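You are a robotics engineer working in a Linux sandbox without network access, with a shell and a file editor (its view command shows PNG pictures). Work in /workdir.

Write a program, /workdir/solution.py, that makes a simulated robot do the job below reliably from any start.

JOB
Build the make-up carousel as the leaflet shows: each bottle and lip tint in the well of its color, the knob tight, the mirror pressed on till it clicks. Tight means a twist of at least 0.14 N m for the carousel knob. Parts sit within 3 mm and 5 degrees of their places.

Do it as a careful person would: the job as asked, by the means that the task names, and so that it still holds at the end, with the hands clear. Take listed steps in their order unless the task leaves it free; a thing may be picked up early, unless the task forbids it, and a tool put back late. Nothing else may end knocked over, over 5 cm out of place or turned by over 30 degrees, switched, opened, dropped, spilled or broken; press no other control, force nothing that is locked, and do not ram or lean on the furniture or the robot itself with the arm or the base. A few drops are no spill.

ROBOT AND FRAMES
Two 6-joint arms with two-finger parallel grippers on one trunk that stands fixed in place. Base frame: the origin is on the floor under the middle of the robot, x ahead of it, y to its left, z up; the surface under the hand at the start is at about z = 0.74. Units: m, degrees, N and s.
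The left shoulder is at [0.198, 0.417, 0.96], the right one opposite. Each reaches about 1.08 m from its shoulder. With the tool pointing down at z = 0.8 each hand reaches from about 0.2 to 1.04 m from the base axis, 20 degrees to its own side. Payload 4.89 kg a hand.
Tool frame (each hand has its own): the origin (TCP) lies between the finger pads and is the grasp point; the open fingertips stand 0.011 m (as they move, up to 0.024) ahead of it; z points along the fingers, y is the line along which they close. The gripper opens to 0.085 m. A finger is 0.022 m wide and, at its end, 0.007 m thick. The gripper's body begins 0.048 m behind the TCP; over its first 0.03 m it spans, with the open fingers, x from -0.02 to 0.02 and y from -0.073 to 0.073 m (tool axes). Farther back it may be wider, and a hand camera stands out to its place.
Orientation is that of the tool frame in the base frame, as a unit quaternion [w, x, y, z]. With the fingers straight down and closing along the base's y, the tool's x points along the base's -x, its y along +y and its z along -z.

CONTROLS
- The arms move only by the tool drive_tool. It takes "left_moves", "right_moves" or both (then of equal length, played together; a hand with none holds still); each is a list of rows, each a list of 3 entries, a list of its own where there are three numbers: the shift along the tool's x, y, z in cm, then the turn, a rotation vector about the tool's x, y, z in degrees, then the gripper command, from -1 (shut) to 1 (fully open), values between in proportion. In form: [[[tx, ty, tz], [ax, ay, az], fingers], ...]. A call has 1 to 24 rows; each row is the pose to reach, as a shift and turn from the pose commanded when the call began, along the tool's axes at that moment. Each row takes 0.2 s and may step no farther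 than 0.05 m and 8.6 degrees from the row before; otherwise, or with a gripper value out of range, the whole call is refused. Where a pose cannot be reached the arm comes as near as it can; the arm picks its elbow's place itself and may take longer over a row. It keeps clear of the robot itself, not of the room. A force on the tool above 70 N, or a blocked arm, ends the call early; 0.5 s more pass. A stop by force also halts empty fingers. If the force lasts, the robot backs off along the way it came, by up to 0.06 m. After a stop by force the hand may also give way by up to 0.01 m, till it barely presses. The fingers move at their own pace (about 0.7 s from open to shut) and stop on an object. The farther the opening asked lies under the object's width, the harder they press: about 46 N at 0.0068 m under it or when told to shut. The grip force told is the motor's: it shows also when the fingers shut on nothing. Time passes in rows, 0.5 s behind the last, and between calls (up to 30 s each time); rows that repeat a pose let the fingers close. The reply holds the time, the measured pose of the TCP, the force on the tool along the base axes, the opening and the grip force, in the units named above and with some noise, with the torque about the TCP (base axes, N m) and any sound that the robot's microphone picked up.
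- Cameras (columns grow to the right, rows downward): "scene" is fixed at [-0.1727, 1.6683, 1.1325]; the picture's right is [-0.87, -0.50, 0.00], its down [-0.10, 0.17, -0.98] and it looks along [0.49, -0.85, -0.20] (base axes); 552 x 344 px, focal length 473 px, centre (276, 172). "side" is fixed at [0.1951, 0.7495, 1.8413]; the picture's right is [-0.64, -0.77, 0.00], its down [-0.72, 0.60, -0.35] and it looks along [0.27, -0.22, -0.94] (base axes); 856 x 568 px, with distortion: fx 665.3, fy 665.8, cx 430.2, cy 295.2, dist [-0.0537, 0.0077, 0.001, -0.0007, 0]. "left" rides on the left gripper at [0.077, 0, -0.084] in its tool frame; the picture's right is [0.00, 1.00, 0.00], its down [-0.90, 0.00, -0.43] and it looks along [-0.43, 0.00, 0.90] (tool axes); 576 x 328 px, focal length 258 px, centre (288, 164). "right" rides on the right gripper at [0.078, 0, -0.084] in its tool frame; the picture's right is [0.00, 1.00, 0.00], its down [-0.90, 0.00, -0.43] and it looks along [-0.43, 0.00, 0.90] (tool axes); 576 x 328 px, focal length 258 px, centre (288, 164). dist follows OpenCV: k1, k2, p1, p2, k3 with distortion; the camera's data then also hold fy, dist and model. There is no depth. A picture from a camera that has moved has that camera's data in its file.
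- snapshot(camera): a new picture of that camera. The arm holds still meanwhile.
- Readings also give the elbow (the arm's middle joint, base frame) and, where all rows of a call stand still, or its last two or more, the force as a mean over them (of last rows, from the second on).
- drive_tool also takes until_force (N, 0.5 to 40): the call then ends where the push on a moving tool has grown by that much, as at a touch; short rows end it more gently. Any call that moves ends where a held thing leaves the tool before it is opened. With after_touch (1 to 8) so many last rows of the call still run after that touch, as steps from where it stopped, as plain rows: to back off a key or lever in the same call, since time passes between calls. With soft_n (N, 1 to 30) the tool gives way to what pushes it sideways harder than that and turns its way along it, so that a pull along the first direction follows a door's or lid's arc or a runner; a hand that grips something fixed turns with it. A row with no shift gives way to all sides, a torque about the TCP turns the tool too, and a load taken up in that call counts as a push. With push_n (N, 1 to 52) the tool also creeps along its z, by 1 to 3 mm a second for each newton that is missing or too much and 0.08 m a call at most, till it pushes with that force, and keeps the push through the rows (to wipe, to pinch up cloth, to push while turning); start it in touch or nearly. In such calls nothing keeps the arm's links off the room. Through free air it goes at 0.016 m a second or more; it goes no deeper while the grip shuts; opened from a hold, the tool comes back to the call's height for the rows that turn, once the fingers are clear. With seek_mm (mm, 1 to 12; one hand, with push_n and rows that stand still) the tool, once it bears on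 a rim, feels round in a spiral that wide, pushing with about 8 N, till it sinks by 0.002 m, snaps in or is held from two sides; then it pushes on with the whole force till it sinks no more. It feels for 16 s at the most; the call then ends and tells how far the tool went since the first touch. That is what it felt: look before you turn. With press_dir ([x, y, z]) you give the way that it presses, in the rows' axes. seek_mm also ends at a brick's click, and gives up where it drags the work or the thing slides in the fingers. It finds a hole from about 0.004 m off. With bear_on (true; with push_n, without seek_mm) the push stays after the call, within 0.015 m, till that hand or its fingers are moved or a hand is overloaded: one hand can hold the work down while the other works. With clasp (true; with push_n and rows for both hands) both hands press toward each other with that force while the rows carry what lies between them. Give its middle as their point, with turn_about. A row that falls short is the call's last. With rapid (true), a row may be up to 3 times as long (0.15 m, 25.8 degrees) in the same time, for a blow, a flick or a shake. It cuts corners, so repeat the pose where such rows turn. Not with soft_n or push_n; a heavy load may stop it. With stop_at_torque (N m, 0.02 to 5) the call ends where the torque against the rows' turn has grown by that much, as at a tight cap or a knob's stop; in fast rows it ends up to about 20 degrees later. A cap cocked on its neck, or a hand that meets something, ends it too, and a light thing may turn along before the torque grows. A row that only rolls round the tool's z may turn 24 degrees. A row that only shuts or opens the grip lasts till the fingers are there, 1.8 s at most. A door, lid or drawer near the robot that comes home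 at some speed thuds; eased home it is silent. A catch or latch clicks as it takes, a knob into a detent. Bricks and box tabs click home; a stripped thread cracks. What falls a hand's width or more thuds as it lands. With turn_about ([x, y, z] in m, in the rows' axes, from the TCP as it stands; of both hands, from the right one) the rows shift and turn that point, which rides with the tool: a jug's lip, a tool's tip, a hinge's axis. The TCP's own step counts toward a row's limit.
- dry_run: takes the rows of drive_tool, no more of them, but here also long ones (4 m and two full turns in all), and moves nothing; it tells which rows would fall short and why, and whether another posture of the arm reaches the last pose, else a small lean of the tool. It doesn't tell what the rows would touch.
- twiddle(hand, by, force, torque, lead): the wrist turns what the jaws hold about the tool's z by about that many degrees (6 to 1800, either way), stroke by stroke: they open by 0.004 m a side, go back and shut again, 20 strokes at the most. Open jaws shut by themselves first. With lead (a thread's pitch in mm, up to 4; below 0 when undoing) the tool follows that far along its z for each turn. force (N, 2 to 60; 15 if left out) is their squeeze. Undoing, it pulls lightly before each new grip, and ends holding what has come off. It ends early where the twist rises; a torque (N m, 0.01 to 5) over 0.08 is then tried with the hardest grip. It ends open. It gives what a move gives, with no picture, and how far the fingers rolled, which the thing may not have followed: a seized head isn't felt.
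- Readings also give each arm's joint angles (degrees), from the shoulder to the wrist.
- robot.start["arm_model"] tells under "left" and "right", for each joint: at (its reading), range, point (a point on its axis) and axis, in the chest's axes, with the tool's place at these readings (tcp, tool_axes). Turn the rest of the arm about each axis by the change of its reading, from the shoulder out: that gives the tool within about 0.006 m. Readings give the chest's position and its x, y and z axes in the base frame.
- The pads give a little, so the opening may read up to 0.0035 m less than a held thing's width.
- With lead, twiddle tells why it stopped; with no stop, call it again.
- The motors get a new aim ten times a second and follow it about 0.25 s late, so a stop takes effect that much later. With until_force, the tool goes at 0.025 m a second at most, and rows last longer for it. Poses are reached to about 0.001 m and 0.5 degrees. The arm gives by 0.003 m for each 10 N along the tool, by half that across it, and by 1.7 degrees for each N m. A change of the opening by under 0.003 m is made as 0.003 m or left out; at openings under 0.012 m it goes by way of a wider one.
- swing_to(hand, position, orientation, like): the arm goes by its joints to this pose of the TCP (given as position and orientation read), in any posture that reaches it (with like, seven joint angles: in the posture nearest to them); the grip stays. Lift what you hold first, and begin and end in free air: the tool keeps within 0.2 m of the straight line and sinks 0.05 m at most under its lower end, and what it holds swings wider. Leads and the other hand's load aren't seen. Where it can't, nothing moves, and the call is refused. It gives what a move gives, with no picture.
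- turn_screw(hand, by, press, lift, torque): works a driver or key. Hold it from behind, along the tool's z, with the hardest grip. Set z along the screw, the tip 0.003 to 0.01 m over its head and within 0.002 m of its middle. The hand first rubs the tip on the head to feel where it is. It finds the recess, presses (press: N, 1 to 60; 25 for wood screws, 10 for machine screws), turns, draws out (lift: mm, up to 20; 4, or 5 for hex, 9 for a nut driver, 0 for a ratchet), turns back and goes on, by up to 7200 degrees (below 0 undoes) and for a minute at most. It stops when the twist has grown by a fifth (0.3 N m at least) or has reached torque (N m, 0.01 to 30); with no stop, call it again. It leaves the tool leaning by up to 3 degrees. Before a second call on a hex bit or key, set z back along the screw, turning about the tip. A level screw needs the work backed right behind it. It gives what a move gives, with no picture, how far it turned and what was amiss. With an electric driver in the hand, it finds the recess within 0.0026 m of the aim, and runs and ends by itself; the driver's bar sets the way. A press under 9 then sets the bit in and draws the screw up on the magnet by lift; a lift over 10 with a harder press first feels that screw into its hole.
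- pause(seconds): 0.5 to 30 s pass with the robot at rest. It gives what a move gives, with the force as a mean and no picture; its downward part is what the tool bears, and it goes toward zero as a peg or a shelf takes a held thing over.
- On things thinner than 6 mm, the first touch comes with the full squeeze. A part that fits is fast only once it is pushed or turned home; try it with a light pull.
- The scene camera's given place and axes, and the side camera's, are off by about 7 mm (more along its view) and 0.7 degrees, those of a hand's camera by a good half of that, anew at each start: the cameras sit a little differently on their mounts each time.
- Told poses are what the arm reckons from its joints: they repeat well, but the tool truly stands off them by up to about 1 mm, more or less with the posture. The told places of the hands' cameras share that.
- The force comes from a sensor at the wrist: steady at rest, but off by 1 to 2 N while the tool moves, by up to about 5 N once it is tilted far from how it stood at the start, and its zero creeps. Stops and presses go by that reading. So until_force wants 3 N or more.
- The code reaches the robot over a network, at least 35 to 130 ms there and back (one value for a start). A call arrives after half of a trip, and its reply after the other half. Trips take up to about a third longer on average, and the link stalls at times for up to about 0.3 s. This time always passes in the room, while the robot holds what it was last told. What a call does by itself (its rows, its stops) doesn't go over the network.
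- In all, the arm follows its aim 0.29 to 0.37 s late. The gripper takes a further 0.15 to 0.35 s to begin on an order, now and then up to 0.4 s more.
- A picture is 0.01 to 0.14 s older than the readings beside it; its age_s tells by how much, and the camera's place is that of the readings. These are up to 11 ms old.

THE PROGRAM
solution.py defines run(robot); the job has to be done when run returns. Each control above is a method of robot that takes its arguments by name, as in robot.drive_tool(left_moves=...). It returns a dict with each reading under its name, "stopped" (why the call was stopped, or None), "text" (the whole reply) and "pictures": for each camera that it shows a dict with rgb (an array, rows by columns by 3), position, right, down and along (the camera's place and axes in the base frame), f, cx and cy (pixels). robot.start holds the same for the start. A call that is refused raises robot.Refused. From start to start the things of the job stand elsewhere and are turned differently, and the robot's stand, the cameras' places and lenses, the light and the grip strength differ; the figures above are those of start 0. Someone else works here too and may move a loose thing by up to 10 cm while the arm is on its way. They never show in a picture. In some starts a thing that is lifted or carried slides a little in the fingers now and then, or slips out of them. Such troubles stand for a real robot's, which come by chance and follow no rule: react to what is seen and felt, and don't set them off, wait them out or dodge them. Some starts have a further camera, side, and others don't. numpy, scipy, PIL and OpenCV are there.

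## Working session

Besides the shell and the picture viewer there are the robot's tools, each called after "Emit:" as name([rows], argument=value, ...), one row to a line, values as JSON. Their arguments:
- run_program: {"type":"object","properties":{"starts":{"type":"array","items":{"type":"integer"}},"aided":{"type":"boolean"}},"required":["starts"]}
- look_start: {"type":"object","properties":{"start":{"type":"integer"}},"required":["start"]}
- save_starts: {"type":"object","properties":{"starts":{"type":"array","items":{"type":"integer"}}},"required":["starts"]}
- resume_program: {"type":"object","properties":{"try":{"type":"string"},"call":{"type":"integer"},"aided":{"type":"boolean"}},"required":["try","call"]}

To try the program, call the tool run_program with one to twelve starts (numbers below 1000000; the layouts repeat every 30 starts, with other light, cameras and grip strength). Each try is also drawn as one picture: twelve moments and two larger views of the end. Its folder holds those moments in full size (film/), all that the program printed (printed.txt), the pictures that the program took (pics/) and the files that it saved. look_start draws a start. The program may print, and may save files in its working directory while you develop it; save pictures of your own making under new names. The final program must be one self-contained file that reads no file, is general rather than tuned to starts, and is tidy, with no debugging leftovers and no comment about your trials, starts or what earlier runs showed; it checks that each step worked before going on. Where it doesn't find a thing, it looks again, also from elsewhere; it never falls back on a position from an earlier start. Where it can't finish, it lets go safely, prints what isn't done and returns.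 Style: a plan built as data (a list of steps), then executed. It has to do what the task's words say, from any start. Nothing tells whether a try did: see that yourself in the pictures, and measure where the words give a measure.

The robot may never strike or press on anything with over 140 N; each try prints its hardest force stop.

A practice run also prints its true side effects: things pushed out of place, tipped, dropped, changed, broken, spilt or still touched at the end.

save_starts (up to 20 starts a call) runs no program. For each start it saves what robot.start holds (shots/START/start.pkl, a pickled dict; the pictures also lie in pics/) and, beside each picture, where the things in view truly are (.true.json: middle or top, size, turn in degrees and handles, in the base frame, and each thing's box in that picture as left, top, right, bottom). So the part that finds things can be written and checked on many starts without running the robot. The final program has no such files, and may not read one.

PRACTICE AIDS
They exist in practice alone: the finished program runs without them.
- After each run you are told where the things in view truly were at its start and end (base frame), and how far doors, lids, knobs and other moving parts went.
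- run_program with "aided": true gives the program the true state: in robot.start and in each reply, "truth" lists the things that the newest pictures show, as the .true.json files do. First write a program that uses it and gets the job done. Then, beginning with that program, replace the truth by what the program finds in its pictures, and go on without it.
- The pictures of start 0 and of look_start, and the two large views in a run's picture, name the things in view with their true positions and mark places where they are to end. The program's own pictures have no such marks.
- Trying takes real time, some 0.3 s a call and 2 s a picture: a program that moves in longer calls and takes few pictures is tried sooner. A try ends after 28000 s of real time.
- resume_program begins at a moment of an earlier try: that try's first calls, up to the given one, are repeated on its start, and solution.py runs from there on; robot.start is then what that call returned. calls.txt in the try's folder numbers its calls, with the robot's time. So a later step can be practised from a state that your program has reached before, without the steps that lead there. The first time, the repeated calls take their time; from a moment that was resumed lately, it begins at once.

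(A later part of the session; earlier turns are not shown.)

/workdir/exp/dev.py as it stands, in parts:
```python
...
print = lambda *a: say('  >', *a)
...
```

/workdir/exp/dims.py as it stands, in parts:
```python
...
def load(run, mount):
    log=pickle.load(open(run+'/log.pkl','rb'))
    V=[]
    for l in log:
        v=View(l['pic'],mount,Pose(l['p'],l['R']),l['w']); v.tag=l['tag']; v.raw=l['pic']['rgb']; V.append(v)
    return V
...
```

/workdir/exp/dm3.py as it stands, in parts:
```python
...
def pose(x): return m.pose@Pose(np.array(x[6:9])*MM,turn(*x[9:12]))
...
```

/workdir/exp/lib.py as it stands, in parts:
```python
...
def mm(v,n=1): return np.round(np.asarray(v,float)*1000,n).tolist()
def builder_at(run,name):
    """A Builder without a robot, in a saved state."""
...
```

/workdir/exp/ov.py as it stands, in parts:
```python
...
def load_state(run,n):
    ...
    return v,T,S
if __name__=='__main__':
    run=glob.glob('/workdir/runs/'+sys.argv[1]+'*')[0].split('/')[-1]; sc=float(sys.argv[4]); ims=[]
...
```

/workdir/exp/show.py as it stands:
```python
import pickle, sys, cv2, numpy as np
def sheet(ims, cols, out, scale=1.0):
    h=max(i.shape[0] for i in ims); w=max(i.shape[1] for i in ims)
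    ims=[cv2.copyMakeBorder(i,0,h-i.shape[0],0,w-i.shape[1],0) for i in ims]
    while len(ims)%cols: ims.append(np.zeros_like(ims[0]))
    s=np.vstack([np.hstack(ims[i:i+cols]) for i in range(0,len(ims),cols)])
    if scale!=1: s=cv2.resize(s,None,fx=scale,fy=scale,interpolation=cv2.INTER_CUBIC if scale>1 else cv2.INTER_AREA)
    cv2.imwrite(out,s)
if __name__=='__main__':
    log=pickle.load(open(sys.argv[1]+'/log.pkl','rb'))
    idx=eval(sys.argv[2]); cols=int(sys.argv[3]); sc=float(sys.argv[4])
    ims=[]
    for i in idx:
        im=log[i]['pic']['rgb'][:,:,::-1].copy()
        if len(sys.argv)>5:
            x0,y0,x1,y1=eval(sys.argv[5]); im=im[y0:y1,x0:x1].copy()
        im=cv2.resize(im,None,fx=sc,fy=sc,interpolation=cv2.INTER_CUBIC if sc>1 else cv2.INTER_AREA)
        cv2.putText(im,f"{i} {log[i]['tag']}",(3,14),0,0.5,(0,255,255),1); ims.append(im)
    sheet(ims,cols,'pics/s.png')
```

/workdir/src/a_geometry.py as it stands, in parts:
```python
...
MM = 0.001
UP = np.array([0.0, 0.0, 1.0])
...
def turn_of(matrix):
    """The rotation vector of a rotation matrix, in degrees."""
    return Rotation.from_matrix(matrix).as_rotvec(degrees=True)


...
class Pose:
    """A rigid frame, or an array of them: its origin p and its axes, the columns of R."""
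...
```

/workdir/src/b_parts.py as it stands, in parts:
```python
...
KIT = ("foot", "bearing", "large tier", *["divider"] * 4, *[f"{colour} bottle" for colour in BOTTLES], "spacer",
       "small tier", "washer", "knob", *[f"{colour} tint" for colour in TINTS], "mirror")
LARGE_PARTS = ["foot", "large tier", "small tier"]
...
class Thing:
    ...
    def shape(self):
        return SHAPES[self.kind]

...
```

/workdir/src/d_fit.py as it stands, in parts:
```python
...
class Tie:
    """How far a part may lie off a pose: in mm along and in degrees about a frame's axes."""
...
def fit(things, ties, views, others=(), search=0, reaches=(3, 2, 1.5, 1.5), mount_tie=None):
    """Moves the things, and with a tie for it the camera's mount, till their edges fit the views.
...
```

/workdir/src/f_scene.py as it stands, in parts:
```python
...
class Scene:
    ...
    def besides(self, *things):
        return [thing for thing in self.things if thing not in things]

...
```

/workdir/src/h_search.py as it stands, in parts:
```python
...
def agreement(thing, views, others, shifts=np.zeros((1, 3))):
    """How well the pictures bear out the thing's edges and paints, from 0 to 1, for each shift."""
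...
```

```bash
cd /workdir; ./lg 035_start51 150 | grep -v '^host\|^#.*uf\|^!' | awk '/^CP 2 /{f=1} f' | head -120
```

```text
CP 2 call 251 t=349 cpu=62 pic=72 divider
take #251 divider left c19 lean 15 world 15/15 tip [0,0,23.0] gap 6
seen divider 0.77 [0.02,-0.35,-0.01] [0,0,0.1] t0
seen divider 0.77 [0.08,0.1,-0.1] [0,0,0.1] t0
load p77 0.89 [0.01,0.43,0.02] [0,0,0.1] w4.1 TRUE [-1.0,0,0] t0/0
load p78 0 [0,0,0] [0,0,0] w4.1 TRUE [-1.0,-1.0,0] t0/0
load p79 0 [0,0,0] [0,0,0] w4.1 TRUE [0,-1.0,0] t0/0
> divider touch -0.4
> seated divider 0.49 [0.5,0.1,-0.5] 0 True
> divider touch -0.6
> seated divider 0.5 [0.1,-0.3,-0.5] 0 True
CP 3 call 302 t=414 cpu=71 pic=88 divider
take #302 divider right c7 lean -0 world 0/0 tip [5.0,0,23.0] gap 6
seen divider 0.77 [3.65,0.73,-5.75] [0,0,0.6] t0
seen divider 0.65 [-0.12,-0.06,-0.1] [0,0,0] t0
load p99 0.74 [0.01,-1.14,0] [0,0,1.5] w4.1 TRUE [1.0,2.0,-6.0] t0/0
#339 { z=985.6 F=[0.1,-0.8,-0.1] w=0 | heard: thud r 10 (right hand): the held thing left the tool; the commanded pose is now the measured one
> Trying again: the divider has slipped out of the fingers.
take #350 divider right c72 lean -22 world 22/23 tip [0,7.0,30.0] gap 6
seen divider 0.68 [5.14,-0.69,-4.67] [-0.8,8.2,0] t8
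seen divider 0.63 [-1.56,-0.08,1.55] [-0.7,0.8,0.4] t9
load p107 0.69 [-0.03,-0.33,0.01] [-0.1,0,0.1] w55.9 TRUE [0,0,-4.0] t7/9
> Trying again: no way to the large tier.
take #381 divider right c7 lean 0 world 0/0 tip [5.0,0,23.0] gap 6
seen divider 0.82 [3.94,0.8,-5.42] [0,0,0.9] t0
seen divider 0.71 [-0.07,-0.03,0.02] [0,0,-0.1] t0
load p115 0.66 [0.01,-1.17,0.01] [0,0,1.4] w4.1 TRUE [1.0,2.0,-6.0] t0/0
load p116 0.68 [-0.02,-0.26,0] [0,0,-1.1] w4.1 TRUE [0,-3.0,-9.0] t3/0
load p117 0.74 [0.03,0.18,0] [0,0,1.0] w4.1 TRUE [0,-2.0,-9.0] t3/0
> caught 0.2
load p118 0.84 [0,-0.03,0] [0,0,0] w4.1 TRUE [0,-3.0,-9.0] t3/0
> caught 1.5
load p119 0.78 [1.75,0.09,0.15] [-0.1,1.9,-0.1] w4.1 TRUE [0,-3.0,-9.0] t3/2
> caught 2.8
> gauge -8.4
load p120 0.81 [0,-0.17,-0.01] [0,0,0.1] w4.1 TRUE [-1.0,-4.0,-1.0] t1/0
> caught -2.8
> gauge 0.6
load p121 0.83 [-0.16,-0.12,-0.02] [0.2,-0.2,0.2] w4.1 TRUE [0,-4.0,-1.0] t1/0
> caught -2.4
load p122 0.8 [-2.74,0.73,-0.1] [-0.5,-2.6,-0.4] w4.1 TRUE [0,-1.0,-1.0] t1/3
> caught -1.3
load p123 0.8 [-0.01,0.02,0] [0,0,0] w4.1 TRUE [0,-2.0,-1.0] t4/0
> caught -2.4
load p124 0.83 [-4.14,0.15,-0.39] [-0.2,-4.0,-0.2] w4.1 TRUE [1.0,1.0,-1.0] t4/4
> divider touch 2.7
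> divider pressed 2.3
> seated divider 0.53 [-1.7,1.2,-1.0] 2.3 True
CP 4 call 463 t=660 cpu=118 pic=130 divider
seen divider 0.77 [0.15,1.63,0.45] [-1.4,5.3,-1.0] t16
take #472 divider right c104 lean -53 world 37/52 tip [0,-5.0,28.0] gap 6
seen divider 0.76 [0.25,0.34,-3.15] [-0.8,0.7,-0.7] t15
seen divider 0.81 [1.69,0.33,-1.95] [-1.3,0.1,0] t15
> Trying again: the fingers have missed the divider.
seen divider 0.73 [0.12,0.27,0.39] [-0.1,-0.1,-0.4] t16
take #505 divider right c70 lean 8 world 9/8 tip [0,-8.0,14.0] gap 6
seen divider 0.78 [1.77,-1.31,-4.67] [0.1,-0.6,0.7] t16
seen divider 0.79 [-0.27,-0.12,-0.17] [0,-0.7,0.1] t15
#517 { z=789.8 F=[-0.6,-0.2,0.9] w=0 | r 1 (right hand): the held thing left the tool; the commanded pose is now the measured one
> Trying again: the fingers have missed the divider.
seen divider 0.76 [-0.08,0.8,0.66] [0,5.4,-0.7] t19
take #537 purple tint left c12 lean 30 world 30/30 tip [-2.0,3.0,32.0] gap 6
seen purple tint 0.83 [-0.35,0.33,1.02] [0,0,0] t0
seen purple tint 0.82 [-0.16,0.1,0.21] [0,0,0] t0
load p158 0.64 [-0.11,0.51,-0.1] [-0.1,0,-0.2] w18.1 TRUE [-1.0,-1.0,1.0] t0/0
seen divider 0.70 [-0.01,0.49,0.25] [0.5,-0.2,0] t19
take #572 pink tint left c0 lean 0 world 0/0 tip [0,0,40.0] gap 6
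seen pink tint 0.82 [-0.36,-0.07,0.8] [0,0,0] t0
seen pink tint 0.82 [0.01,0.12,0.04] [0,0,0] t0
load p166 0.74 [-0.05,0.62,-0.09] [0,0,0] w18.1 TRUE [-1.0,-1.0,0] t0/0
seen divider 0.73 [0.56,-1.56,-1.05] [-0.6,0.5,-0.7] t20
take #607 divider right c74 lean 8 world 12/8 tip [0,-8.0,14.0] gap 6
seen divider 0.77 [0.78,-0.15,-4.82] [0.3,-0.8,1.0] t19
seen divider 0.76 [-0.27,-0.15,0.11] [0,-0.7,-0.3] t18
load p174 0.77 [0.12,-0.85,0.52] [0,0,0] w55.9 TRUE [2.0,0,-6.0] t18/18
take #627 divider left c3 lean -0 world 0/0 tip [0,0,23.0] gap 6
seen divider 0.76 [0.99,3.74,-0.35] [0,0,-0.2] t0
seen divider 0.76 [0.06,0.04,0.09] [0,0,0.1] t0
load p179 0.89 [0,0.42,0] [0,0,-0.1] w4.1 TRUE [-1.0,-1.0,0] t0/0
load p180 0.79 [0,0.02,0] [0,0,0.1] w4.1 TRUE [-1.0,-1.0,0] t1/0
load p181 0.87 [0.01,-0.06,0.01] [0,0,0.2] w4.1 TRUE [-1.0,-1.0,0] t0/0
> divider touch -0.6
> seated divider 0.61 [-0.2,0,-0.8] 0 True
CP 5 call 660 t=992 cpu=186 pic=184 divider
seen divider 0.79 [0.66,1.25,1.63] [-0.3,0.5,0.1] t8
take #672 divider right c3 lean 7 world 11/7 tip [0,0,20.0] gap 6
seen divider 0.78 [4.2,-0.37,-5.91] [0.3,0.8,-0.6] t8
seen divider 0.66 [-0.23,-0.23,0.52] [0.4,-0.3,-0.1] t7
load p192 0.68 [0,-1.2,0] [0.2,0,1.3] w4.1 TRUE [2.0,4.0,-6.0] t7/7
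load p193 0.8 [-0.01,-0.1,0] [-0.1,0,-0.6] w4.1 TRUE [2.0,4.0,-5.0] t0/0
load p194 0.83 [0.01,0.16,0] [0,0,0.5] w4.1 TRUE [2.0,3.0,-5.0] t0/0
> caught 2.9
> gauge -5.1
load p195 0.78 [0.4,0.13,-0.02] [-0.1,0.5,-0.4] w4.1 TRUE [2.0,3.0,0] t0/1
> caught -2.2
load p196 0.78 [0,0.02,0] [0,0,0.1] w4.1 TRUE [2.0,3.0,0] t1/0
> caught -2.7
> gauge 0.5
load p197 0.75 [-4.75,0.37,0.34] [-0.5,-5.1,-0.2] w4.1 TRUE [0,1.0,-1.0] t1/5
> divider touch 1.5
> divider pressed -1.1
> seated divider 0.56 [0.8,-1.9,-0.2] 0 True
CP 6 call 735 t=1117 cpu=219 pic=203 red bottle
take #735 red bottle left c7 lean 23 world 22/22 tip [-2.0,8.0,38.0] gap 6
seen red bottle 0.78 [-0.21,0.6,0.3] [0,0,0] t0
seen red bottle 0.78 [0.05,0,-0.33] [0,0,0] t0
load p208 0.69 [-0.04,0.15,-0.09] [0,0,0] w16.6 TRUE [-1.0,-1.0,0] t1/0
load p210 0.56 [-0.02,0.03,-0.04] [0.1,0,0] w16.6 TRUE [0,-1.0,0] t1/0
load p211 0.48 [0.01,0.23,-0.03] [0,0,0] w16.6 TRUE [-1.0,-1.0,0] t1/0
> red bottle touch -0.7
> seated red bottle 0.69 [-0.1,-0.3,-0.6] 0 True
CP 7 call 772 t=1171 cpu=225 pic=214 teal bottle
take #772 teal bottle left c0 lean -0 world 0/0 tip [0,0,35.0] gap 6
seen teal bottle 0.85 [-0.65,0.15,0.6] [0,0,0] t0
seen teal bottle 0.83 [0.07,-0.04,-0.11] [0,0,0] t0
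load p219 0.76 [0.14,0.41,0.19] [0,0.1,0] w16.3 TRUE [0,-2.0,0] t1/0
#788 { z=911.3 F=[1.5,-0.5,0.3] w=0 | r 4: the held thing left the tool; the commanded pose is now the measured one
> Trying again: the teal bottle has slipped out of the fingers.
seen teal bottle 0.72 [1.89,1.17,2.32] [-0.8,1.0,-1.0] t91
take #808 blue bottle left c8 lean 22 world 23/23 tip [0,0,35.0] gap 6
```

```bash
cd /workdir; ./lg 035_start56 130 | grep -v '^host\|^#.*uf\|^!' | awk '/^CP 2 /{f=1} f' | head -100
```

```text
CP 2 call 183 t=273 cpu=56 pic=51 divider
take #183 divider left c3 lean 8 world 7/8 tip [0,0,23.0] gap 6
seen divider 0.81 [-0.07,-0.48,-0.31] [0,0,0.2] t0
seen divider 0.80 [0.03,-0.06,-0.08] [0,0,-0.1] t0
load p56 0.86 [0.02,-0.25,0.01] [0.1,0,0.3] w3.9 TRUE [0,0,0] t0/1
load p57 0.87 [0.01,-0.07,0.01] [0,0,-0.1] w3.9 TRUE [0,-1.0,0] t1/0
load p58 0.89 [0,0.45,0.02] [-0.1,0,-0.4] w3.9 TRUE [0,-1.0,0] t1/0
> divider touch -0.6
> seated divider 0.65 [-0.2,-0.4,-0.4] 0 True
CP 3 call 214 t=317 cpu=61 pic=61 divider
take #214 divider left c11 lean 7 world 7/7 tip [0,0,20.0] gap 6
seen divider 0.80 [0.41,-0.77,-1.16] [0,0,0.1] t0
seen divider 0.77 [0.01,0.13,-0.03] [0,0,0] t0
load p66 0.9 [0.01,0.15,0.02] [0,0,-0.2] w3.9 TRUE [-1.0,-1.0,-1.0] t0/0
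load p67 0 [0,0,0] [0,0,0] w3.9 TRUE [0,0,0] t0/0
load p68 0 [0,0,0] [0,0,0] w3.9 TRUE [-1.0,-1.0,-1.0] t0/0
> divider touch 0.2
> seated divider 0.56 [0.1,-0.3,-0.3] 0.2 True
CP 4 call 254 t=371 cpu=67 pic=74 divider
take #254 divider left c9 lean 7 world 7/8 tip [0,0,20.0] gap 6
seen divider 0.79 [0,-0.86,-0.47] [0,0,0] t0
seen divider 0.79 [-0.11,0.08,0.09] [0,0,0.1] t0
load p78 0.89 [0.01,0.04,0.01] [0,0,0.1] w3.9 TRUE [0,0,0] t0/0
load p79 0.65 [-0.01,-0.2,-0.01] [0,0,0.2] w3.9 TRUE [0,0,1.0] t0/0
load p80 0.73 [0.01,-0.18,0] [0.1,0,0.4] w3.9 TRUE [0,0,0] t1/0
> divider touch -1.1
> seated divider 0.6 [0.4,0.1,-1.2] 0 True
CP 5 call 282 t=409 cpu=72 pic=83 divider
take #282 divider right c2 lean 8 world 8/7 tip [0,0,23.0] gap 6
seen divider 0.76 [-1.58,1.06,3.04] [-3.7,-1.2,-1.7] t4
> Trying again: the pink tint is no longer where it was.
seen divider 0.68 [-1.74,-13.69,4.34] [0,0,0.1] t0
take #395 divider right c3 lean 7 world 8/7 tip [0,0,23.0] gap 6
seen divider 0.75 [-3.97,1.87,1.93] [-2.9,-1.5,-0.3] t3
seen divider 0.59 [-0.14,-0.33,0.09] [0.4,-0.7,-0.4] t3
load p118 0.51 [2.62,-5.78,-0.17] [2.3,3.2,-0.1] w3.9 TRUE [-4.0,2.0,4.0] t3/1
load p119 0.43 [0.05,0.06,-0.02] [0.1,0,0.5] w3.9 TRUE [2.0,4.0,5.0] t3/0
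load p120 0.52 [0.08,-0.8,-0.01] [0.2,0,0.8] w3.9 TRUE [2.0,4.0,5.0] t3/0
> caught -3.4
load p121 0.5 [5.36,-0.86,-0.68] [0,5.8,1.2] w3.9 TRUE [5.0,4.0,5.0] t2/6
> caught -2.3
load p122 0.45 [0.2,-0.95,-0.05] [0.5,0,1.5] w3.9 TRUE [6.0,5.0,5.0] t7/0
> caught -2.1
load p123 0.52 [0.66,1.19,0.03] [-1.3,1.3,-0.1] w3.9 TRUE [5.0,4.0,5.0] t7/2
> caught -0.3
load p124 0.48 [6.74,-0.84,-1.83] [0.6,8.0,0.5] w3.9 TRUE [9.0,3.0,6.0] t8/8
> caught 1.5
load p125 0.43 [2.26,-0.64,-1.1] [0.8,2.7,-0.3] w3.9 TRUE [9.0,3.0,7.0] t16/3
> caught 1.8
load p126 0.39 [-3.14,0.95,1.61] [-0.9,-3.8,-0.7] w3.9 TRUE [7.0,3.0,6.0] t19/4
> caught 0.2
load p127 0.46 [1.54,-0.39,-0.67] [0.3,1.7,-0.1] w3.9 TRUE [8.0,3.0,7.0] t15/2
> caught 1.0
load p128 0.39 [-4.18,1.19,1.97] [-1.1,-4.9,-0.6] w3.9 TRUE [6.0,4.0,7.0] t17/5
> caught -0.4
load p129 0.49 [-0.76,1.38,0.4] [-1.6,-0.7,-1.1] w3.9 TRUE [5.0,3.0,7.0] t12/1
> caught -4.4
> gauge 0.6
load p130 0.49 [0.9,-0.76,-0.34] [0.8,0.9,0.6] w3.9 TRUE [6.0,3.0,6.0] t11/1
> caught -2.5
> gauge -0.2
load p131 0.49 [0.01,-0.02,0] [0,0,0.1] w3.9 TRUE [6.0,3.0,6.0] t12/0
> caught -3.1
> gauge -0
load p132 0.5 [0.03,-0.15,-0.01] [0.1,0,0.3] w3.9 TRUE [6.0,3.0,7.0] t12/0
> caught -2.9
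> gauge -1.0
load p133 0.47 [2.63,-0.79,-0.99] [0.9,3.0,0.2] w3.9 TRUE [7.0,2.0,8.0] t12/3
> caught 1.3
load p134 0.35 [0,-0.02,0] [0,0,0] w3.9 TRUE [7.0,3.0,8.0] t16/0
> caught -0.2
load p135 0.48 [0.86,-0.44,-0.41] [0.5,1.0,0.1] w3.9 TRUE [8.0,3.0,8.0] t15/1
> Trying again: the divider does not go in.
seen divider 0.64 [-1.4,-0.68,-2.2] [2.9,-0.1,-3.2] t91
take #563 divider right c64 lean 37 world 53/38 tip [0,0,31.0] gap 6
seen divider 0.74 [0.56,-0.49,0.64] [-1.0,0.1,0.7] t91
> Trying again: the washer is no longer where it was.
seen divider 0.52 [-1.39,0.01,2.55] [-0.5,0.6,-0.9] t91
take #588 divider right c65 lean 37 world 54/38 tip [0,0,31.0] gap 6
seen divider 0.72 [1.14,1.11,1.66] [-1.1,0.1,0.7] t91
seen divider 0.53 [0.77,-0.15,-0.57] [-3.2,2.4,-4.1] t94
load p164 0.71 [3.45,-4.02,1.03] [1.4,2.8,0.6] w56.2 TRUE [6.0,0,0] t90/96
load p165 0.61 [-0.25,-0.35,-0.23] [-0.1,0,-0.2] w56.2 TRUE [-3.0,3.0,4.0] t6/0
> Trying again: the carousel is no longer where it was.
seen divider 0.48 [-3.28,-0.35,-0.57] [-2.9,-0.4,0.2] t89
take #672 divider right c99 lean 37 world 54/37 tip [0,7.0,29.0] gap 6
seen divider 0.58 [-2.96,0.38,1.38] [-2.6,-1.0,0.6] t88
> Trying again: the spacer is no longer where it was.
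seen divider 0.48 [4.13,-0.89,-9.72] [-3.6,2.7,-1.0] t92
take #709 divider right c94 lean 37 world 57/37 tip [0,6.0,30.0] gap 6
seen divider 0.58 [-5.22,8.61,3.64] [-3.3,0.3,-0.8] t91
> Trying again: the spacer is no longer where it was.
seen divider 0.56 [-27.0,-14.43,4.48] [37.4,-5.9,78.0] t75
take #742 divider left c74 lean -30 world 45/30 tip [0,4.0,30.0] gap 6
seen divider 0.60 [5.57,-1.79,1.63] [3.6,6.9,1.7] t68
seen divider 0.60 [-0.34,-0.53,-0.23] [0.6,-0.4,0.5] t68
load p208 0.24 [0.02,-0.83,0.07] [0.5,-0.1,0.7] w56.2 TRUE [1.0,0,0] t111/68
load p209 0.64 [-0.1,0.21,-0.02] [0.1,-0.1,-0.2] w56.2 TRUE [0,0,-1.0] t179/0
load p210 0.63 [-0.09,0.03,-0.02] [0.1,0,-0.2] w56.2 TRUE [0,0,-1.0] t179/0
> divider touch 4.5
```

```bash
cd /workdir; ./lg 035_start52 130 | grep -v '^#.*uf\|^!' | awk '/^CP 11 /{f=1} f' | grep -v '^> stroke\|^#.*push_n' | head -100
```

```text
CP 11 call 455 t=619 cpu=96 pic=140 small tier
take #455 small tier left c3 lean -0 world 0/0 tip [0,0,14.0] gap 6
seen small tier 0.86 [0.29,0.08,-0.15] [0.1,0,0] t0
seen small tier 0.84 [-0.06,0.02,-0.09] [0,0,0] t0
load p145 0.75 [-0.19,-0.18,-0.09] [0,-0.1,0] w26.0 TRUE [0,0,0] t0/0
load p148 0.81 [-0.04,0.11,0.14] [0,0,0] w26.0 TRUE [0,0,0] t0/0
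host large tier 0.85 [-0.16,0.09,-0.48] [0,0,-0.1]
load p149 0.81 [-0.02,-0.01,0.07] [0,0,0] w26.0 TRUE [0,0,0] t0/0
host large tier 0.85 [-0.06,-0.01,-0.23] [0,0,0]
> small tier touch 0.1
> seated small tier 0.81 [0.1,0,0.4] 0.1 True
CP 12 call 491 t=670 cpu=104 pic=152 washer
take #491 washer left c12 lean 0 world 0/0 tip [0,0,-3.0] gap 6
seen washer 0.84 [0.17,-0.05,-0.66] [0,0,0] t0
seen washer 0.84 [0.18,-0.07,0.17] [0,0,0] t0
load p157 0.68 [0.04,-0.04,0.11] [0,0,0] w25.2 
load p160 0.55 [0.03,-0.08,0.06] [0,0,0] w25.2 
host small tier 0.8 [-0.06,-0.02,-0.08] [0,0,0.1]
load p161 0.55 [0.03,0.05,0.06] [0,0,0] w24.8 
host small tier 0.8 [-0.01,0,0.01] [0,0,0]
> washer touch 5.8
host small tier 0.81 [0.09,0.01,-0.17] [0,0,0]
> seated washer 0.79 [0.8,0.7,0.3] 5.8 True
CP 13 call 526 t=712 cpu=111 pic=164 knob
seen knob 0.74 [0.21,0.35,0.48] [-0.2,0,-0.1] t21
take #535 knob left c14 lean 0 world 21/0 tip [0,0,3.0] gap 6
seen knob 0.81 [0.05,-0.09,-0.32] [0.3,-0.8,0.5] t22
seen knob 0.79 [0.07,0.04,-0.28] [0,0.3,-0.1] t21
load p172 0.78 [0.13,-0.03,0.25] [0.1,0,0.4] w29.5 
load p175 0.64 [0.01,-0.07,0.03] [0,0,0] w29.5 
host small tier 0.77 [0.04,0.2,-0.29] [0,0,0]
load p176 0.67 [0.03,0.06,0.08] [0,0,0] w29.5 
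host small tier 0.77 [-0.08,-0.04,-0.05] [0,0,0]
> caught -1.4
load p177 0.69 [0.02,-0.04,0.07] [0,0,0] w29.5 
host small tier 0.8 [-0.34,0.15,0.2] [0,0,-0.7]
> caught -1.5
load p178 0.69 [-0.09,-0.03,0.01] [0.1,-0.4,0] w29.5 
host small tier 0.79 [0.39,-0.31,0.04] [0,0,-0.2]
> caught -1.5
> gauge -1.8
load p179 0.67 [-0.89,-0.05,-0.04] [0.2,0.4,0] w29.5 
host small tier 0.77 [2.4,0.08,-0.22] [0,0,0]
> twist 0.09 -0.02
> twist 0.12 -0.02
> twist 0.13 -0.02
> twist 0.16 -0.02
> twist 0.18 -0.02
> twist 0.22 -0.02
host small tier 0.76 [0.3,0.82,-0.01] [0,0,0.4]
> seated knob 0.72 [0.1,0,0.4] 0 True
CP 14 call 627 t=897 cpu=123 pic=182 pink tint
take #627 pink tint left c1 lean -0 world 0/0 tip [0,0,30.0] gap 6
seen pink tint 0.89 [0.16,-0.13,-0.31] [0,0,0] t0
seen pink tint 0.88 [-0.01,-0.09,-0.09] [0,0,0] t0
load p187 0.82 [-0.02,-0.11,0.03] [0,0,0] w18.1 TRUE [0,0,-1.0] t0/0
load p188 0.65 [-0.01,-0.06,0.07] [0,0,0] w18.1 TRUE [1.0,0,0] t0/0
host large tier 0.87 [0.29,0.24,0.02] [0,0,1.0]
host small tier 0.82 [-0.14,0.3,0.03] [0,0,0]
load p189 0.76 [-0.01,-0.04,0.02] [0,0,0] w18.1 TRUE [0,0,0] t0/0
host large tier 0.83 [0.2,-0.52,0.25] [0,0,-0.1]
host small tier 0.82 [-0.13,0.36,0.03] [0,0,0]
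> pink tint touch -0.7
> align -1.1
host small tier 0.78 [0.12,-0.18,-0.1] [0,0,0]
> seated pink tint 0.74 [-0.2,0.3,-0.8] 0 True
CP 15 call 658 t=939 cpu=129 pic=192 orange tint
seen orange tint 0.80 [-0.1,0.42,0.76] [0.2,0.3,-0.3] t89
take #667 orange tint left c34 lean -38 world 52/37 tip [0,0,53.0] gap 6
seen orange tint 0.78 [-0.93,0.07,0.44] [0.1,-0.7,0.1] t90
seen orange tint 0.80 [0.08,0,-0.12] [0,0.1,0] t90
load p200 0.7 [0,-0.17,0] [0,0,0] w17.2 TRUE [0,1.0,0] t90/90
load p203 0.87 [0,0.02,0] [0,0,0] w17.2 TRUE [-1.0,0,0] t1/0
host small tier 0.69 [0,-0.23,-0.23] [0.1,0,-0.1]
load p204 0.89 [0,0.05,0] [0,0,0] w17.2 TRUE [0,1.0,0] t1/0
host small tier 0.44 [0.04,0.09,-0.08] [-7.3,0,9.6]
> caught -0.4
load p205 0.82 [-0.01,-0.09,-0.01] [0,0,-0.1] w17.2 TRUE [0,0,1.0] t0/0
> caught -0.7
load p206 0.82 [-0.01,-0.01,0] [0,0,0] w17.2 TRUE [-1.0,0,0] t1/0
> caught -0.7
> gauge 0.5
load p207 0.81 [-0.14,0.01,-0.07] [0,-0.1,0] w17.2 TRUE [0,0,0] t0/0
> caught -0.6
load p208 0.82 [-0.31,0.04,-0.14] [0,-0.3,0] w17.2 TRUE [0,0,0] t0/0
> caught -0.2
load p209 0.86 [-0.51,-0.03,-0.25] [0,-0.5,0] w17.2 TRUE [0,-1.0,0] t0/1
> caught -0.5
load p210 0.83 [0.25,0.05,0.12] [0,0.2,0] w17.2 TRUE [0,0,1.0] t1/1
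> caught -0.6
load p211 0.84 [0,0,0] [0,0,0] w17.2 TRUE [0,0,0] t0/0
> caught -0.2
> gauge 0.4
load p212 0.81 [-0.01,-0.03,0] [0,0,0] w17.2 TRUE [0,0,0] t1/0
> caught -0.1
load p213 0.82 [-0.9,0.04,-0.43] [0,-0.9,0] w17.2 TRUE [0,0,0] t0/1
> caught -0.4
load p214 0.79 [-0.03,0.05,-0.01] [0,0,0] w17.2 TRUE [0,-1.0,-1.0] t1/0
> caught -0.1
load p215 0.87 [-3.8,-0.08,6.45] [0,0,-0.1] w17.2 TRUE [0,0,8.0] t1/0
```

```bash
cd /workdir/exp; export OMP_NUM_THREADS=1 OPENBLAS_NUM_THREADS=1; cat > c1.py <<'EOF'
from lib import *
for run in sorted(glob.glob('/workdir/runs/035*')):
    fs=sorted(glob.glob(run+'/st/*.pkl')); first=None; out=[]
    for n,f in enumerate(fs,1):
        S=pickle.load(open(f,'rb'))
        if S['side']=='right' and not S['hands'][1][2]: out.append(n)
    e=[Pose(*h[0][1]) for h in S['hands']]
    print(run[-7:],out,[ (mm(x.p),turn_of(x.R).round(2).tolist()) for x in e])
EOF
python c1.py
```

```text
start47 [] [([-0.1, 1.5, -5.6], [0.53, -0.48, 0.14]), ([0.0, 0.0, 0.0], [0.0, 0.0, 0.0])]
start48 [] [([1.6, -3.2, -6.7], [0.12, -0.18, 0.56]), ([0.0, 0.0, 0.0], [0.0, 0.0, 0.0])]
start49 [] [([0.9, 3.3, -2.9], [-0.05, 0.23, 0.25]), ([0.0, 0.0, 0.0], [0.0, 0.0, 0.0])]
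start50 [266, 267, 268, 269, 270, 271] [([-2.7, 1.7, 6.8], [0.48, 0.09, -0.01]), ([0.1, 1.6, -0.7], [-0.54, 0.52, -0.5])]
start51 [89, 90, 91, 92, 93, 94] [([2.7, 3.4, 5.0], [-0.42, -0.13, -0.36]), ([-1.6, 2.1, 0.2], [0.07, 0.84, 0.6])]
start52 [] [([0.2, -0.9, 0.4], [-0.41, -0.04, -0.02]), ([0.0, 0.0, 0.0], [0.0, 0.0, 0.0])]
start53 [72, 73, 74, 75, 76, 77] [([4.4, 0.6, -1.5], [-0.39, 0.23, 0.21]), ([-2.7, -3.7, -0.7], [0.05, 0.47, -0.25])]
start54 [] [([1.8, -0.9, -5.7], [0.06, -0.81, 0.0]), ([0.0, 0.0, 0.0], [0.0, 0.0, 0.0])]
start56 [84, 85, 86, 87, 88, 89] [([-2.1, 1.4, 1.5], [-0.07, -0.43, 0.0]), ([-11.7, -7.3, -0.1], [-2.42, 2.59, -1.9])]
start57 [] [([-1.3, -3.1, -10.4], [0.19, -0.14, -0.04]), ([0.0, 0.0, 0.0], [0.0, 0.0, 0.0])]
```

```bash
cd /workdir/exp; export OMP_NUM_THREADS=1 OPENBLAS_NUM_THREADS=1; python ov.py 035_start56 "[84,85,86,87,88,89]" 3 0.85 && cp ../pics/a.png ../pics/b.png; python ov.py 035_start51 "[89,90,91,92,93,94]" 3 0.85
```

```text
(no output)
```

View /workdir/pics/b.png

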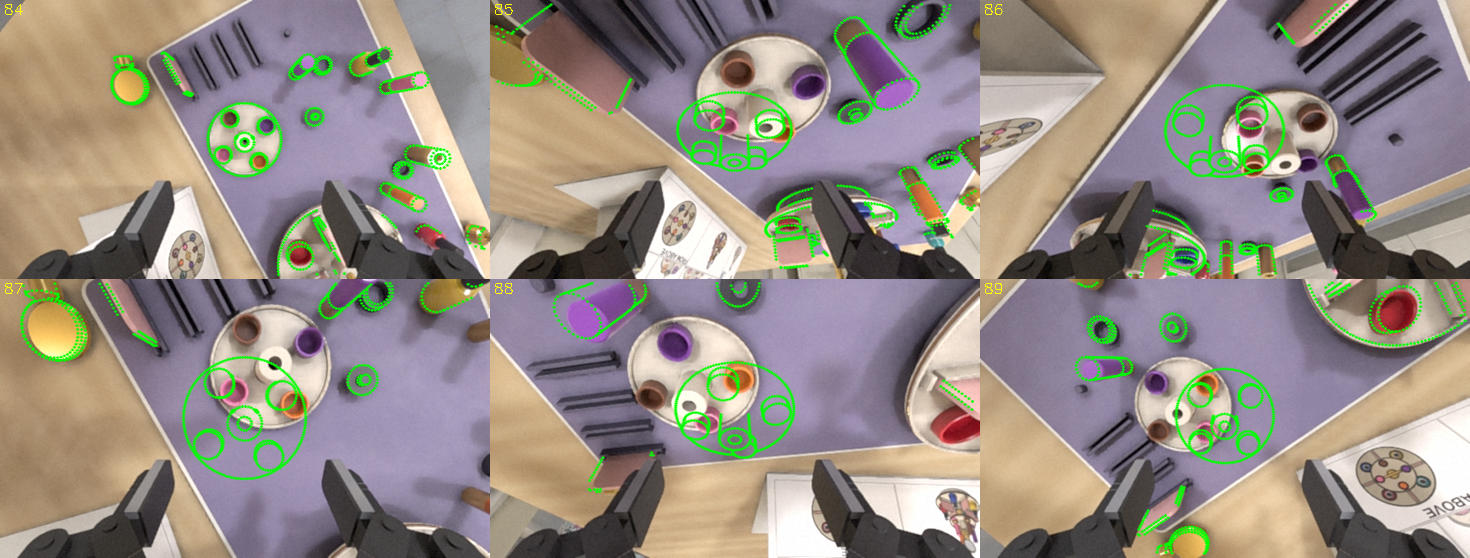

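View /workdir/pics/a.png

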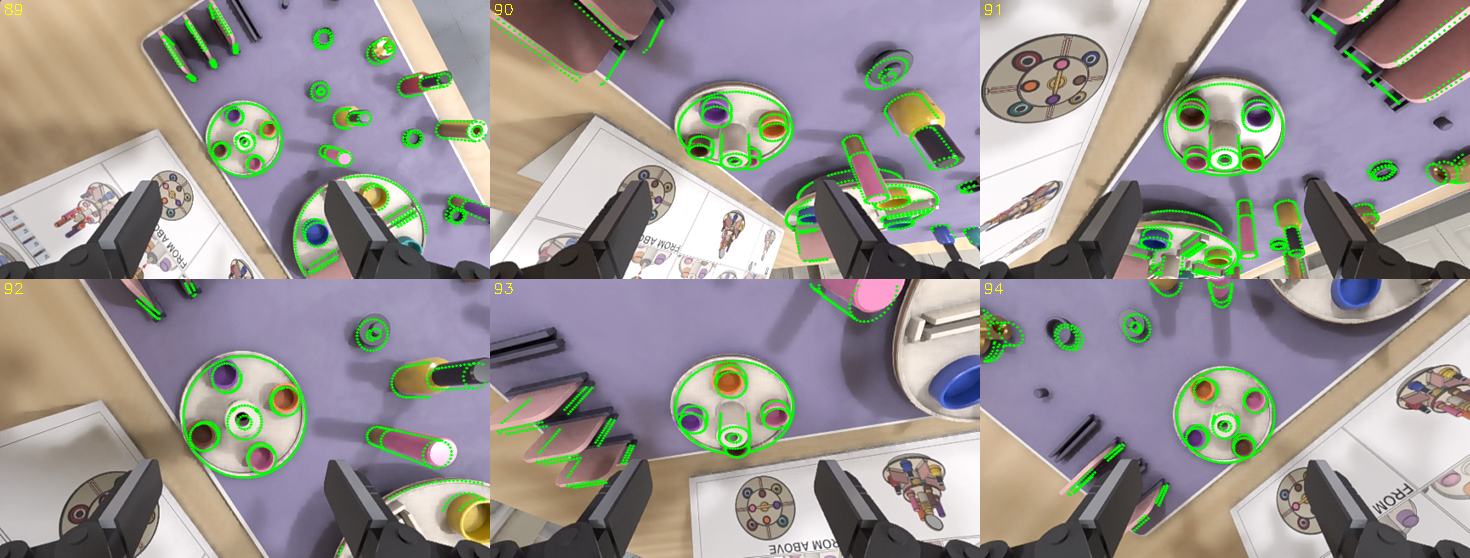

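```bash
cd /workdir/exp; export OMP_NUM_THREADS=1 OPENBLAS_NUM_THREADS=1; cat > c2.py <<'EOF'
from lib import *
from ov import load_state
def views(run,ns):
    V=[load_state(run,n)[0] for n in ns]
    for v in V: v.device=V[0].device
    return V
def rep(tag,dev,things,P,V):
    print(tag,mm(dev.error.p),turn_of(dev.error.R).round(2).tolist(),[(t.kind[:7],mm(t.pose.p-p.p),round(float(agreement(t,V,things)[0]),2)) for t,p in zip(things,P) if t.kind in LARGE_PARTS])
if __name__=='__main__':
  for run,ns in (('035_start51',range(89,95)),('035_start53',range(72,78)),('035_start50',range(266,272)),('035_start56',range(84,90))):
    for ties in ((8,8,1),(0.3,0.3,0.1),(0.03,0.03,0.01)):
        b=builder_at(run,'st/%03d'%ns[0]); V=views(run,ns); dev=V[0].device; sc=b.scene; P=[t.pose for t in sc.things]
        def fm(things,search=0,**k):
            fit(things,[Tie(P[sc.things.index(t)],ties,(0.1,0.1,8)) for t in things],V,sc.besides(*things),search,mount_tie=Tie(Pose(),[4]*3,[0.5]*3),**k)
        fm([t for t in sc.things if t.kind in LARGE_PARTS],14); rep(run[-2:]+' %s A'%ties[0],dev,sc.things,P,V)
        fm([t for t in sc.things if t.kind in KIT and not t.shape.shiny]); rep('      B',dev,sc.things,P,V)
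EOF
python c2.py
```

```text
51 8 A [-1.5, 2.3, -0.0] [0.11, 0.83, 0.55] [('large t', [0.9, 0.2, 0.2], 0.54), ('small t', [-1.2, -1.0, 0.6], 0.73), ('foot', [1.8, -0.9, -0.1], 0.0)]
      B [-1.6, 2.2, 0.3] [0.08, 0.84, 0.61] [('large t', [1.3, 0.2, 0.3], 0.56), ('small t', [-1.2, -1.1, 0.6], 0.73), ('foot', [2.0, -1.3, -0.1], 0.0)]
51 0.3 A [-1.4, 2.7, 0.4] [0.3, 0.83, 0.68] [('large t', [0.2, 0.2, 0.0], 0.58), ('small t', [-1.2, -0.9, 0.0], 0.73), ('foot', [-0.0, -0.0, -0.0], 0.0)]
      B [-1.3, 2.6, 0.8] [0.28, 0.8, 0.6] [('large t', [0.2, 0.2, 0.0], 0.61), ('small t', [-1.1, -1.0, 0.0], 0.73), ('foot', [-0.0, 0.0, -0.0], 0.0)]
51 0.03 A [-1.5, 2.8, 0.6] [0.23, 0.97, 0.82] [('large t', [0.0, 0.0, 0.0], 0.51), ('small t', [-0.0, -0.0, -0.0], 0.66), ('foot', [-0.0, -0.0, -0.0], 0.0)]
      B [-1.1, 3.0, 1.2] [0.26, 0.9, 0.77] [('large t', [0.0, -0.0, -0.0], 0.53), ('small t', [-0.0, -0.0, -0.0], 0.67), ('foot', [-0.0, -0.0, -0.0], 0.0)]
53 8 A [-3.0, -3.5, -0.7] [0.11, 0.53, -0.41] [('large t', [-1.4, -0.1, -0.3], 0.65), ('small t', [-0.4, -0.6, -0.3], 0.63), ('foot', [-1.4, 0.3, -0.5], 0.0)]
      B [-2.7, -3.7, -0.7] [0.05, 0.47, -0.25] [('large t', [-1.3, -0.4, -0.2], 0.65), ('small t', [-0.4, -0.7, -0.2], 0.63), ('foot', [-1.0, 0.3, -0.5], 0.0)]
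53 0.3 A [-2.7, -3.4, -1.0] [0.11, 0.45, -0.19] [('large t', [-0.6, -0.5, -0.0], 0.66), ('small t', [-0.4, -0.6, -0.0], 0.63), ('foot', [-0.2, -0.1, -0.0], 0.0)]
      B [-2.5, -3.5, -1.0] [0.08, 0.41, -0.04] [('large t', [-0.6, -0.7, -0.0], 0.66), ('small t', [-0.4, -0.6, -0.0], 0.63), ('foot', [-0.1, -0.1, -0.0], 0.0)]
53 0.03 A [-2.2, -2.9, -1.4] [0.17, 0.43, -0.19] [('large t', [-0.0, -0.0, -0.0], 0.63), ('small t', [-0.0, -0.0, 0.0], 0.61), ('foot', [-0.0, -0.0, -0.0], 0.0)]
      B [-1.7, -3.4, -1.3] [0.04, 0.29, -0.09] [('large t', [-0.0, -0.0, -0.0], 0.63), ('small t', [-0.0, -0.0, -0.0], 0.6), ('foot', [-0.0, 0.0, -0.0], 0.0)]
50 8 A [0.0, 1.8, -0.8] [-0.48, 0.54, -0.64] [('small t', [0.1, -0.6, -0.5], 0.54), ('foot', [0.0, 0.0, 0.0], 0.0), ('large t', [-0.2, -0.2, 0.0], 0.61)]
      B [0.1, 1.6, -0.7] [-0.53, 0.51, -0.48] [('small t', [0.1, -0.6, -0.5], 0.54), ('foot', [0.0, 0.0, 0.0], 0.0), ('large t', [-0.2, -0.3, -0.2], 0.62)]
50 0.3 A [0.2, 2.6, -1.2] [-0.36, 0.51, -0.5] [('small t', [0.1, -0.5, 0.0], 0.54), ('foot', [0.0, 0.0, 0.0], 0.0), ('large t', [-0.1, -0.2, -0.0], 0.6)]
      B [0.2, 2.1, -0.8] [-0.49, 0.5, -0.38] [('small t', [0.1, -0.5, -0.0], 0.55), ('foot', [0.0, 0.0, 0.0], 0.0), ('large t', [-0.1, -0.2, -0.0], 0.62)]
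50 0.03 A [1.0, 2.1, -1.7] [-0.55, 0.37, -0.36] [('small t', [0.0, -0.0, 0.0], 0.53), ('foot', [0.0, 0.0, 0.0], 0.0), ('large t', [0.0, 0.0, -0.0], 0.6)]
      B [1.2, 1.9, -1.1] [-0.63, 0.31, -0.27] [('small t', [0.0, -0.0, 0.0], 0.54), ('foot', [0.0, 0.0, 0.0], 0.0), ('large t', [0.0, 0.0, -0.0], 0.63)]
56 8 A [-13.4, -7.9, -0.0] [-2.61, 3.05, -2.89] [('large t', [10.4, -7.7, 0.2], 0.15), ('small t', [4.0, 10.0, 0.2], 0.16), ('foot', [11.5, -4.6, 0.4], 0.0)]
      B [-11.9, -7.3, -0.0] [-2.42, 2.63, -1.99] [('large t', [13.4, -10.4, 0.0], 0.15), ('small t', [4.3, 9.9, 0.2], 0.15), ('foot', [15.3, -6.1, 0.2], 0.0)]
56 0.3 A [-16.0, -7.3, -2.6] [-2.31, 3.07, -5.99] [('large t', [0.4, -0.6, -0.1], 0.14), ('small t', [1.9, 4.6, 0.0], 0.13), ('foot', [0.0, -0.1, -0.0], 0.0)]
      B [-13.7, -5.8, -3.6] [-1.84, 2.27, -5.38] [('large t', [0.1, -0.1, -0.0], 0.16), ('small t', [1.3, 1.6, 0.0], 0.11), ('foot', [0.1, 0.0, 0.0], 0.02)]
56 0.03 A [-12.4, -12.2, -14.0] [-2.76, 1.56, -7.28] [('large t', [0.0, -0.0, -0.0], 0.11), ('small t', [-0.0, 0.0, 0.0], 0.09), ('foot', [0.0, -0.0, 0.0], 0.0)]
      B [-12.1, -11.7, -14.0] [-2.62, 1.54, -7.09] [('large t', [0.0, -0.0, -0.0], 0.11), ('small t', [-0.0, 0.0, 0.0], 0.09), ('foot', [0.0, -0.0, -0.0], 0.0)]
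```

```bash
cd /workdir/exp; export OMP_NUM_THREADS=1 OPENBLAS_NUM_THREADS=1; cat > c3.py <<'EOF'
from c2 import *
for run,ns in (('035_start51',range(89,95)),('035_start53',range(72,78)),('035_start50',range(266,272))):
    for z in (-12,-6,0,6,12):
        b=builder_at(run,'st/%03d'%ns[0]); V=views(run,ns); dev=V[0].device; sc=b.scene; P=[t.pose for t in sc.things]
        dev.error=Pose(UP*z*MM); t0=time.time()
        def fm(things,search=0,**k):
            fit(things,[Tie(P[sc.things.index(t)],(2,2,0.3),(0.1,0.1,8)) for t in things],V,sc.besides(*things),search,mount_tie=Tie(Pose(),[4]*3,[0.5]*3),**k)
        fm([t for t in sc.things if t.kind in LARGE_PARTS],14); t1=time.time()-t0
        T=[t for t in sc.things if t.kind in KIT and not t.shape.shiny]
        s1=np.mean([agreement(t,V,sc.things)[0] for t in T])
        fm(T); rep(run[-2:]+' %d %.1fs %.3f %.3f'%(z,t1,s1,np.mean([agreement(t,V,sc.things)[0] for t in T])),dev,sc.things,P,V)
EOF
python c3.py
```

```text
51 -12 0.8s 0.170 0.208 [-0.6, 0.7, -9.3] [-0.25, 0.53, 0.45] [('large t', [0.9, -1.5, -0.2], 0.31), ('small t', [-1.0, -1.2, 0.3], 0.49), ('foot', [-0.4, -0.7, -0.0], 0.0)]
51 -6 0.7s 0.179 0.215 [-1.9, 1.0, -2.6] [-0.18, 0.84, -0.39] [('large t', [-0.1, -1.4, -0.0], 0.34), ('small t', [-1.5, -0.8, -0.5], 0.65), ('foot', [0.5, 3.2, 0.1], 0.0)]
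51 0 0.7s 0.248 0.272 [-1.6, 2.3, 0.3] [0.14, 0.86, 0.54] [('large t', [1.0, 0.5, 0.1], 0.57), ('small t', [-1.2, -1.1, 0.3], 0.73), ('foot', [1.0, -1.3, -0.0], 0.0)]
51 6 0.7s 0.435 0.528 [-0.5, 0.3, 6.9] [-0.3, 0.56, -0.17] [('large t', [-1.3, -0.8, -0.2], 0.8), ('small t', [-1.3, -0.7, -0.6], 0.83), ('foot', [-1.9, -1.5, -0.1], 0.0)]
51 12 0.7s 0.354 0.530 [-0.9, 0.8, 6.8] [-0.19, 0.69, -0.45] [('large t', [0.2, 1.5, 0.2], 0.62), ('small t', [-1.3, -0.6, -0.5], 0.83), ('foot', [-0.2, -0.8, -0.0], 0.0)]
53 -12 0.9s 0.180 0.217 [-4.3, -3.3, -10.7] [0.23, 0.79, -0.16] [('large t', [0.5, -0.2, 0.4], 0.37), ('small t', [-0.3, -0.8, -0.5], 0.53), ('foot', [0.8, 3.2, 0.1], 0.0)]
53 -6 0.9s 0.482 0.522 [-2.7, -3.6, -0.9] [0.06, 0.45, -0.08] [('large t', [-0.9, -0.7, -0.2], 0.66), ('small t', [-0.4, -0.7, -0.1], 0.63), ('foot', [-0.8, -0.2, -0.1], 0.0)]
53 0 0.9s 0.393 0.512 [-2.6, -3.6, -0.8] [0.06, 0.44, -0.17] [('large t', [-1.1, -0.6, -0.1], 0.65), ('small t', [-0.4, -0.6, -0.1], 0.63), ('foot', [-1.0, -0.2, -0.1], 0.0)]
53 6 0.9s 0.255 0.324 [-1.7, -1.7, 2.2] [0.38, 0.2, -0.06] [('large t', [-1.1, 1.0, 0.2], 0.36), ('small t', [-0.5, -0.9, 0.0], 0.52), ('foot', [-0.6, -1.8, -0.0], 0.0)]
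53 12 0.9s 0.176 0.212 [-3.0, -3.9, 9.5] [-0.35, 0.67, 0.11] [('large t', [-2.7, -5.0, 0.0], 0.39), ('small t', [-0.2, -0.4, -0.6], 0.4), ('foot', [-0.4, 1.1, 0.0], 0.0)]
50 -12 1.3s 0.264 0.305 [4.1, 2.1, -5.2] [-0.53, -0.33, 0.85] [('small t', [0.0, -1.7, -0.5], 0.44), ('foot', [0.0, 0.0, 0.0], 0.0), ('large t', [0.2, 0.2, 0.1], 0.48)]
50 -6 1.3s 0.322 0.395 [0.8, 2.3, -2.6] [-0.47, 0.28, -0.07] [('small t', [-0.1, -0.6, -0.3], 0.52), ('foot', [0.0, 0.0, 0.0], 0.0), ('large t', [0.3, -0.5, -0.1], 0.56)]
50 0 1.2s 0.360 0.446 [0.1, 1.9, -0.8] [-0.49, 0.5, -0.44] [('small t', [0.1, -0.6, -0.2], 0.55), ('foot', [0.0, 0.0, 0.0], 0.0), ('large t', [-0.2, -0.3, -0.2], 0.62)]
50 6 1.3s 0.516 0.564 [1.1, 3.4, 5.3] [-0.17, 0.22, -0.07] [('small t', [0.2, -0.7, 0.2], 0.66), ('foot', [0.0, 0.0, 0.0], 0.0), ('large t', [0.2, -0.3, -0.3], 0.78)]
50 12 1.3s 0.469 0.540 [1.3, 2.9, 5.6] [-0.24, 0.16, 0.03] [('small t', [0.2, -0.7, -0.1], 0.66), ('foot', [0.0, 0.0, 0.0], 0.0), ('large t', [0.2, -0.3, -0.5], 0.78)]
```

```bash
cd /workdir/exp; export OMP_NUM_THREADS=1 OPENBLAS_NUM_THREADS=1; python ov.py 035_start52 "[201,202,203,204,205,215]" 3 0.85 && cp ../pics/a.png ../pics/b.png; python ov.py 035_start56 "[66,67,68]" 3 0.85; cd ..; ./lg 035_start52 130 | grep -v '^!' | awk '/^CP 15 /{f=1} f' | grep -v '^load\|^> caught\|^#.*uf3.5\|gauge' | tail -n +7| head -50
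```

```text
host small tier 0.69 [0,-0.23,-0.23] [0.1,0,-0.1]
#692 uf5.0 z=949.0 F=[-0.2,1.0,-0.4] w=17.2 | 
host small tier 0.44 [0.04,0.09,-0.08] [-7.3,0,9.6]
> orange tint touch 3.5
#747 uf32.0 z=943.9 F=[-1.8,1.6,5.5] w=17.2 | 
#748 uf27.6 z=943.8 F=[-2.0,1.9,10.9] w=17.2 | 
#749 uf22.2 z=943.4 F=[-2.4,1.7,17.8] w=17.2 | 
#750 uf15.3 z=943.2 F=[-1.9,2.0,21.1] w=17.2 | 
#751 uf12.0 z=943.0 F=[-0.8,0.7,25.5] w=17.2 | 
#752 uf7.60 z=942.8 F=[-0.4,0,30.2] w=17.2 | 
> orange tint pressed 2.8
> align 10.8
#754 uf4.0 z=943.2 F=[-2.2,-0.5,3.1] w=17.2 | 
host small tier 0.78 [-0.03,-0.02,0.02] [3.6,0.1,-4.5]
host small tier 0.78 [0.4,-0.4,0.76] [0.1,0,0.3]
> seated orange tint 0.18 [-3.0,0,-8.0] 2.6 True
> Trying again: the orange tint is not on its seat.
seen orange tint 0.80 [-0.83,-0.32,0.85] [0.1,0,0.4] t90
take #790 orange tint left c38 lean 45 world 45/45 tip [0,0,53.0] gap 6
seen orange tint 0.79 [-0.57,0.02,0.15] [-0.1,-2.2,0.1] t88
#800 uf7.0 z=777.4 F=[-0.9,0.3,0] w=30.0 | 
seen orange tint 0.79 [-0.24,-0.17,-0.1] [0.1,-0.9,-0.1] t87
host small tier 0.83 [-0.06,-0.08,-0.19] [0.1,0,0.1]
#810 uf5.0 z=946.5 F=[-0.7,0.3,-0.5] w=17.2 | 
host small tier 0.83 [0.02,0.04,-0.16] [-0.2,0,-0.2]
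> orange tint touch -5.2
> align -5.7
#815 uf4.0 z=946.2 F=[-0.7,-0.6,-1.6] w=17.2 | 
host small tier 0.38 [0,0,0] [0,0,0]
host small tier 0.78 [-0.12,0.3,0.12] [-1.0,0,-5.6]
> seated orange tint 0.17 [-3.0,0,-8.0] 0 True
> Trying again: the orange tint is not on its seat.
seen orange tint 0.70 [-0.24,-0.4,0.57] [-0.1,0,-0.1] t90
take #851 brown tint left c0 lean -0 world 0/0 tip [0,0,30.0] gap 6
seen brown tint 0.88 [-0.27,-0.31,0.84] [0,0,0] t0
#860 uf7.0 z=803.0 F=[-0.8,-0.5,-0.2] w=30.0 | 
seen brown tint 0.87 [-0.14,-0.14,-0.08] [0,0,0] t0
#868 uf5.0 z=805.8 F=[-0.6,0.2,1.1] w=18.1 | 
#869 uf3.0 z=801.4 F=[-0.4,-0.9,0.8] w=18.1 | r 8: TOUCH
seen orange tint 0.68 [0,-0.1,-0.31] [-0.7,0.4,-0.4] t91
take #880 brown tint left c0 lean -0 world 0/0 tip [0,0,30.0] gap 6
seen brown tint 0.87 [-0.18,-0.48,0.71] [0,0,0] t0
#889 uf7.0 z=803.1 F=[-0.6,-0.5,-0.2] w=30.4 | 
seen brown tint 0.86 [0.06,0.08,-0.23] [0,0,0] t0
#897 uf5.0 z=806.6 F=[0.1,0,0.2] w=18.1 | 
#898 uf3.0 z=801.4 F=[0.1,0.4,-0.3] w=18.1 | r 8: TOUCH
seen orange tint 0.69 [0.21,-0.14,0.21] [0.4,-0.2,0.2] t90
take #909 brown tint left c0 lean -0 world 0/0 tip [0,0,30.0] gap 6
seen brown tint 0.86 [-0.04,0.36,1.07] [0,0,0] t0
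#918 uf7.0 z=802.8 F=[-0.7,0,0.6] w=30.4 | 
```

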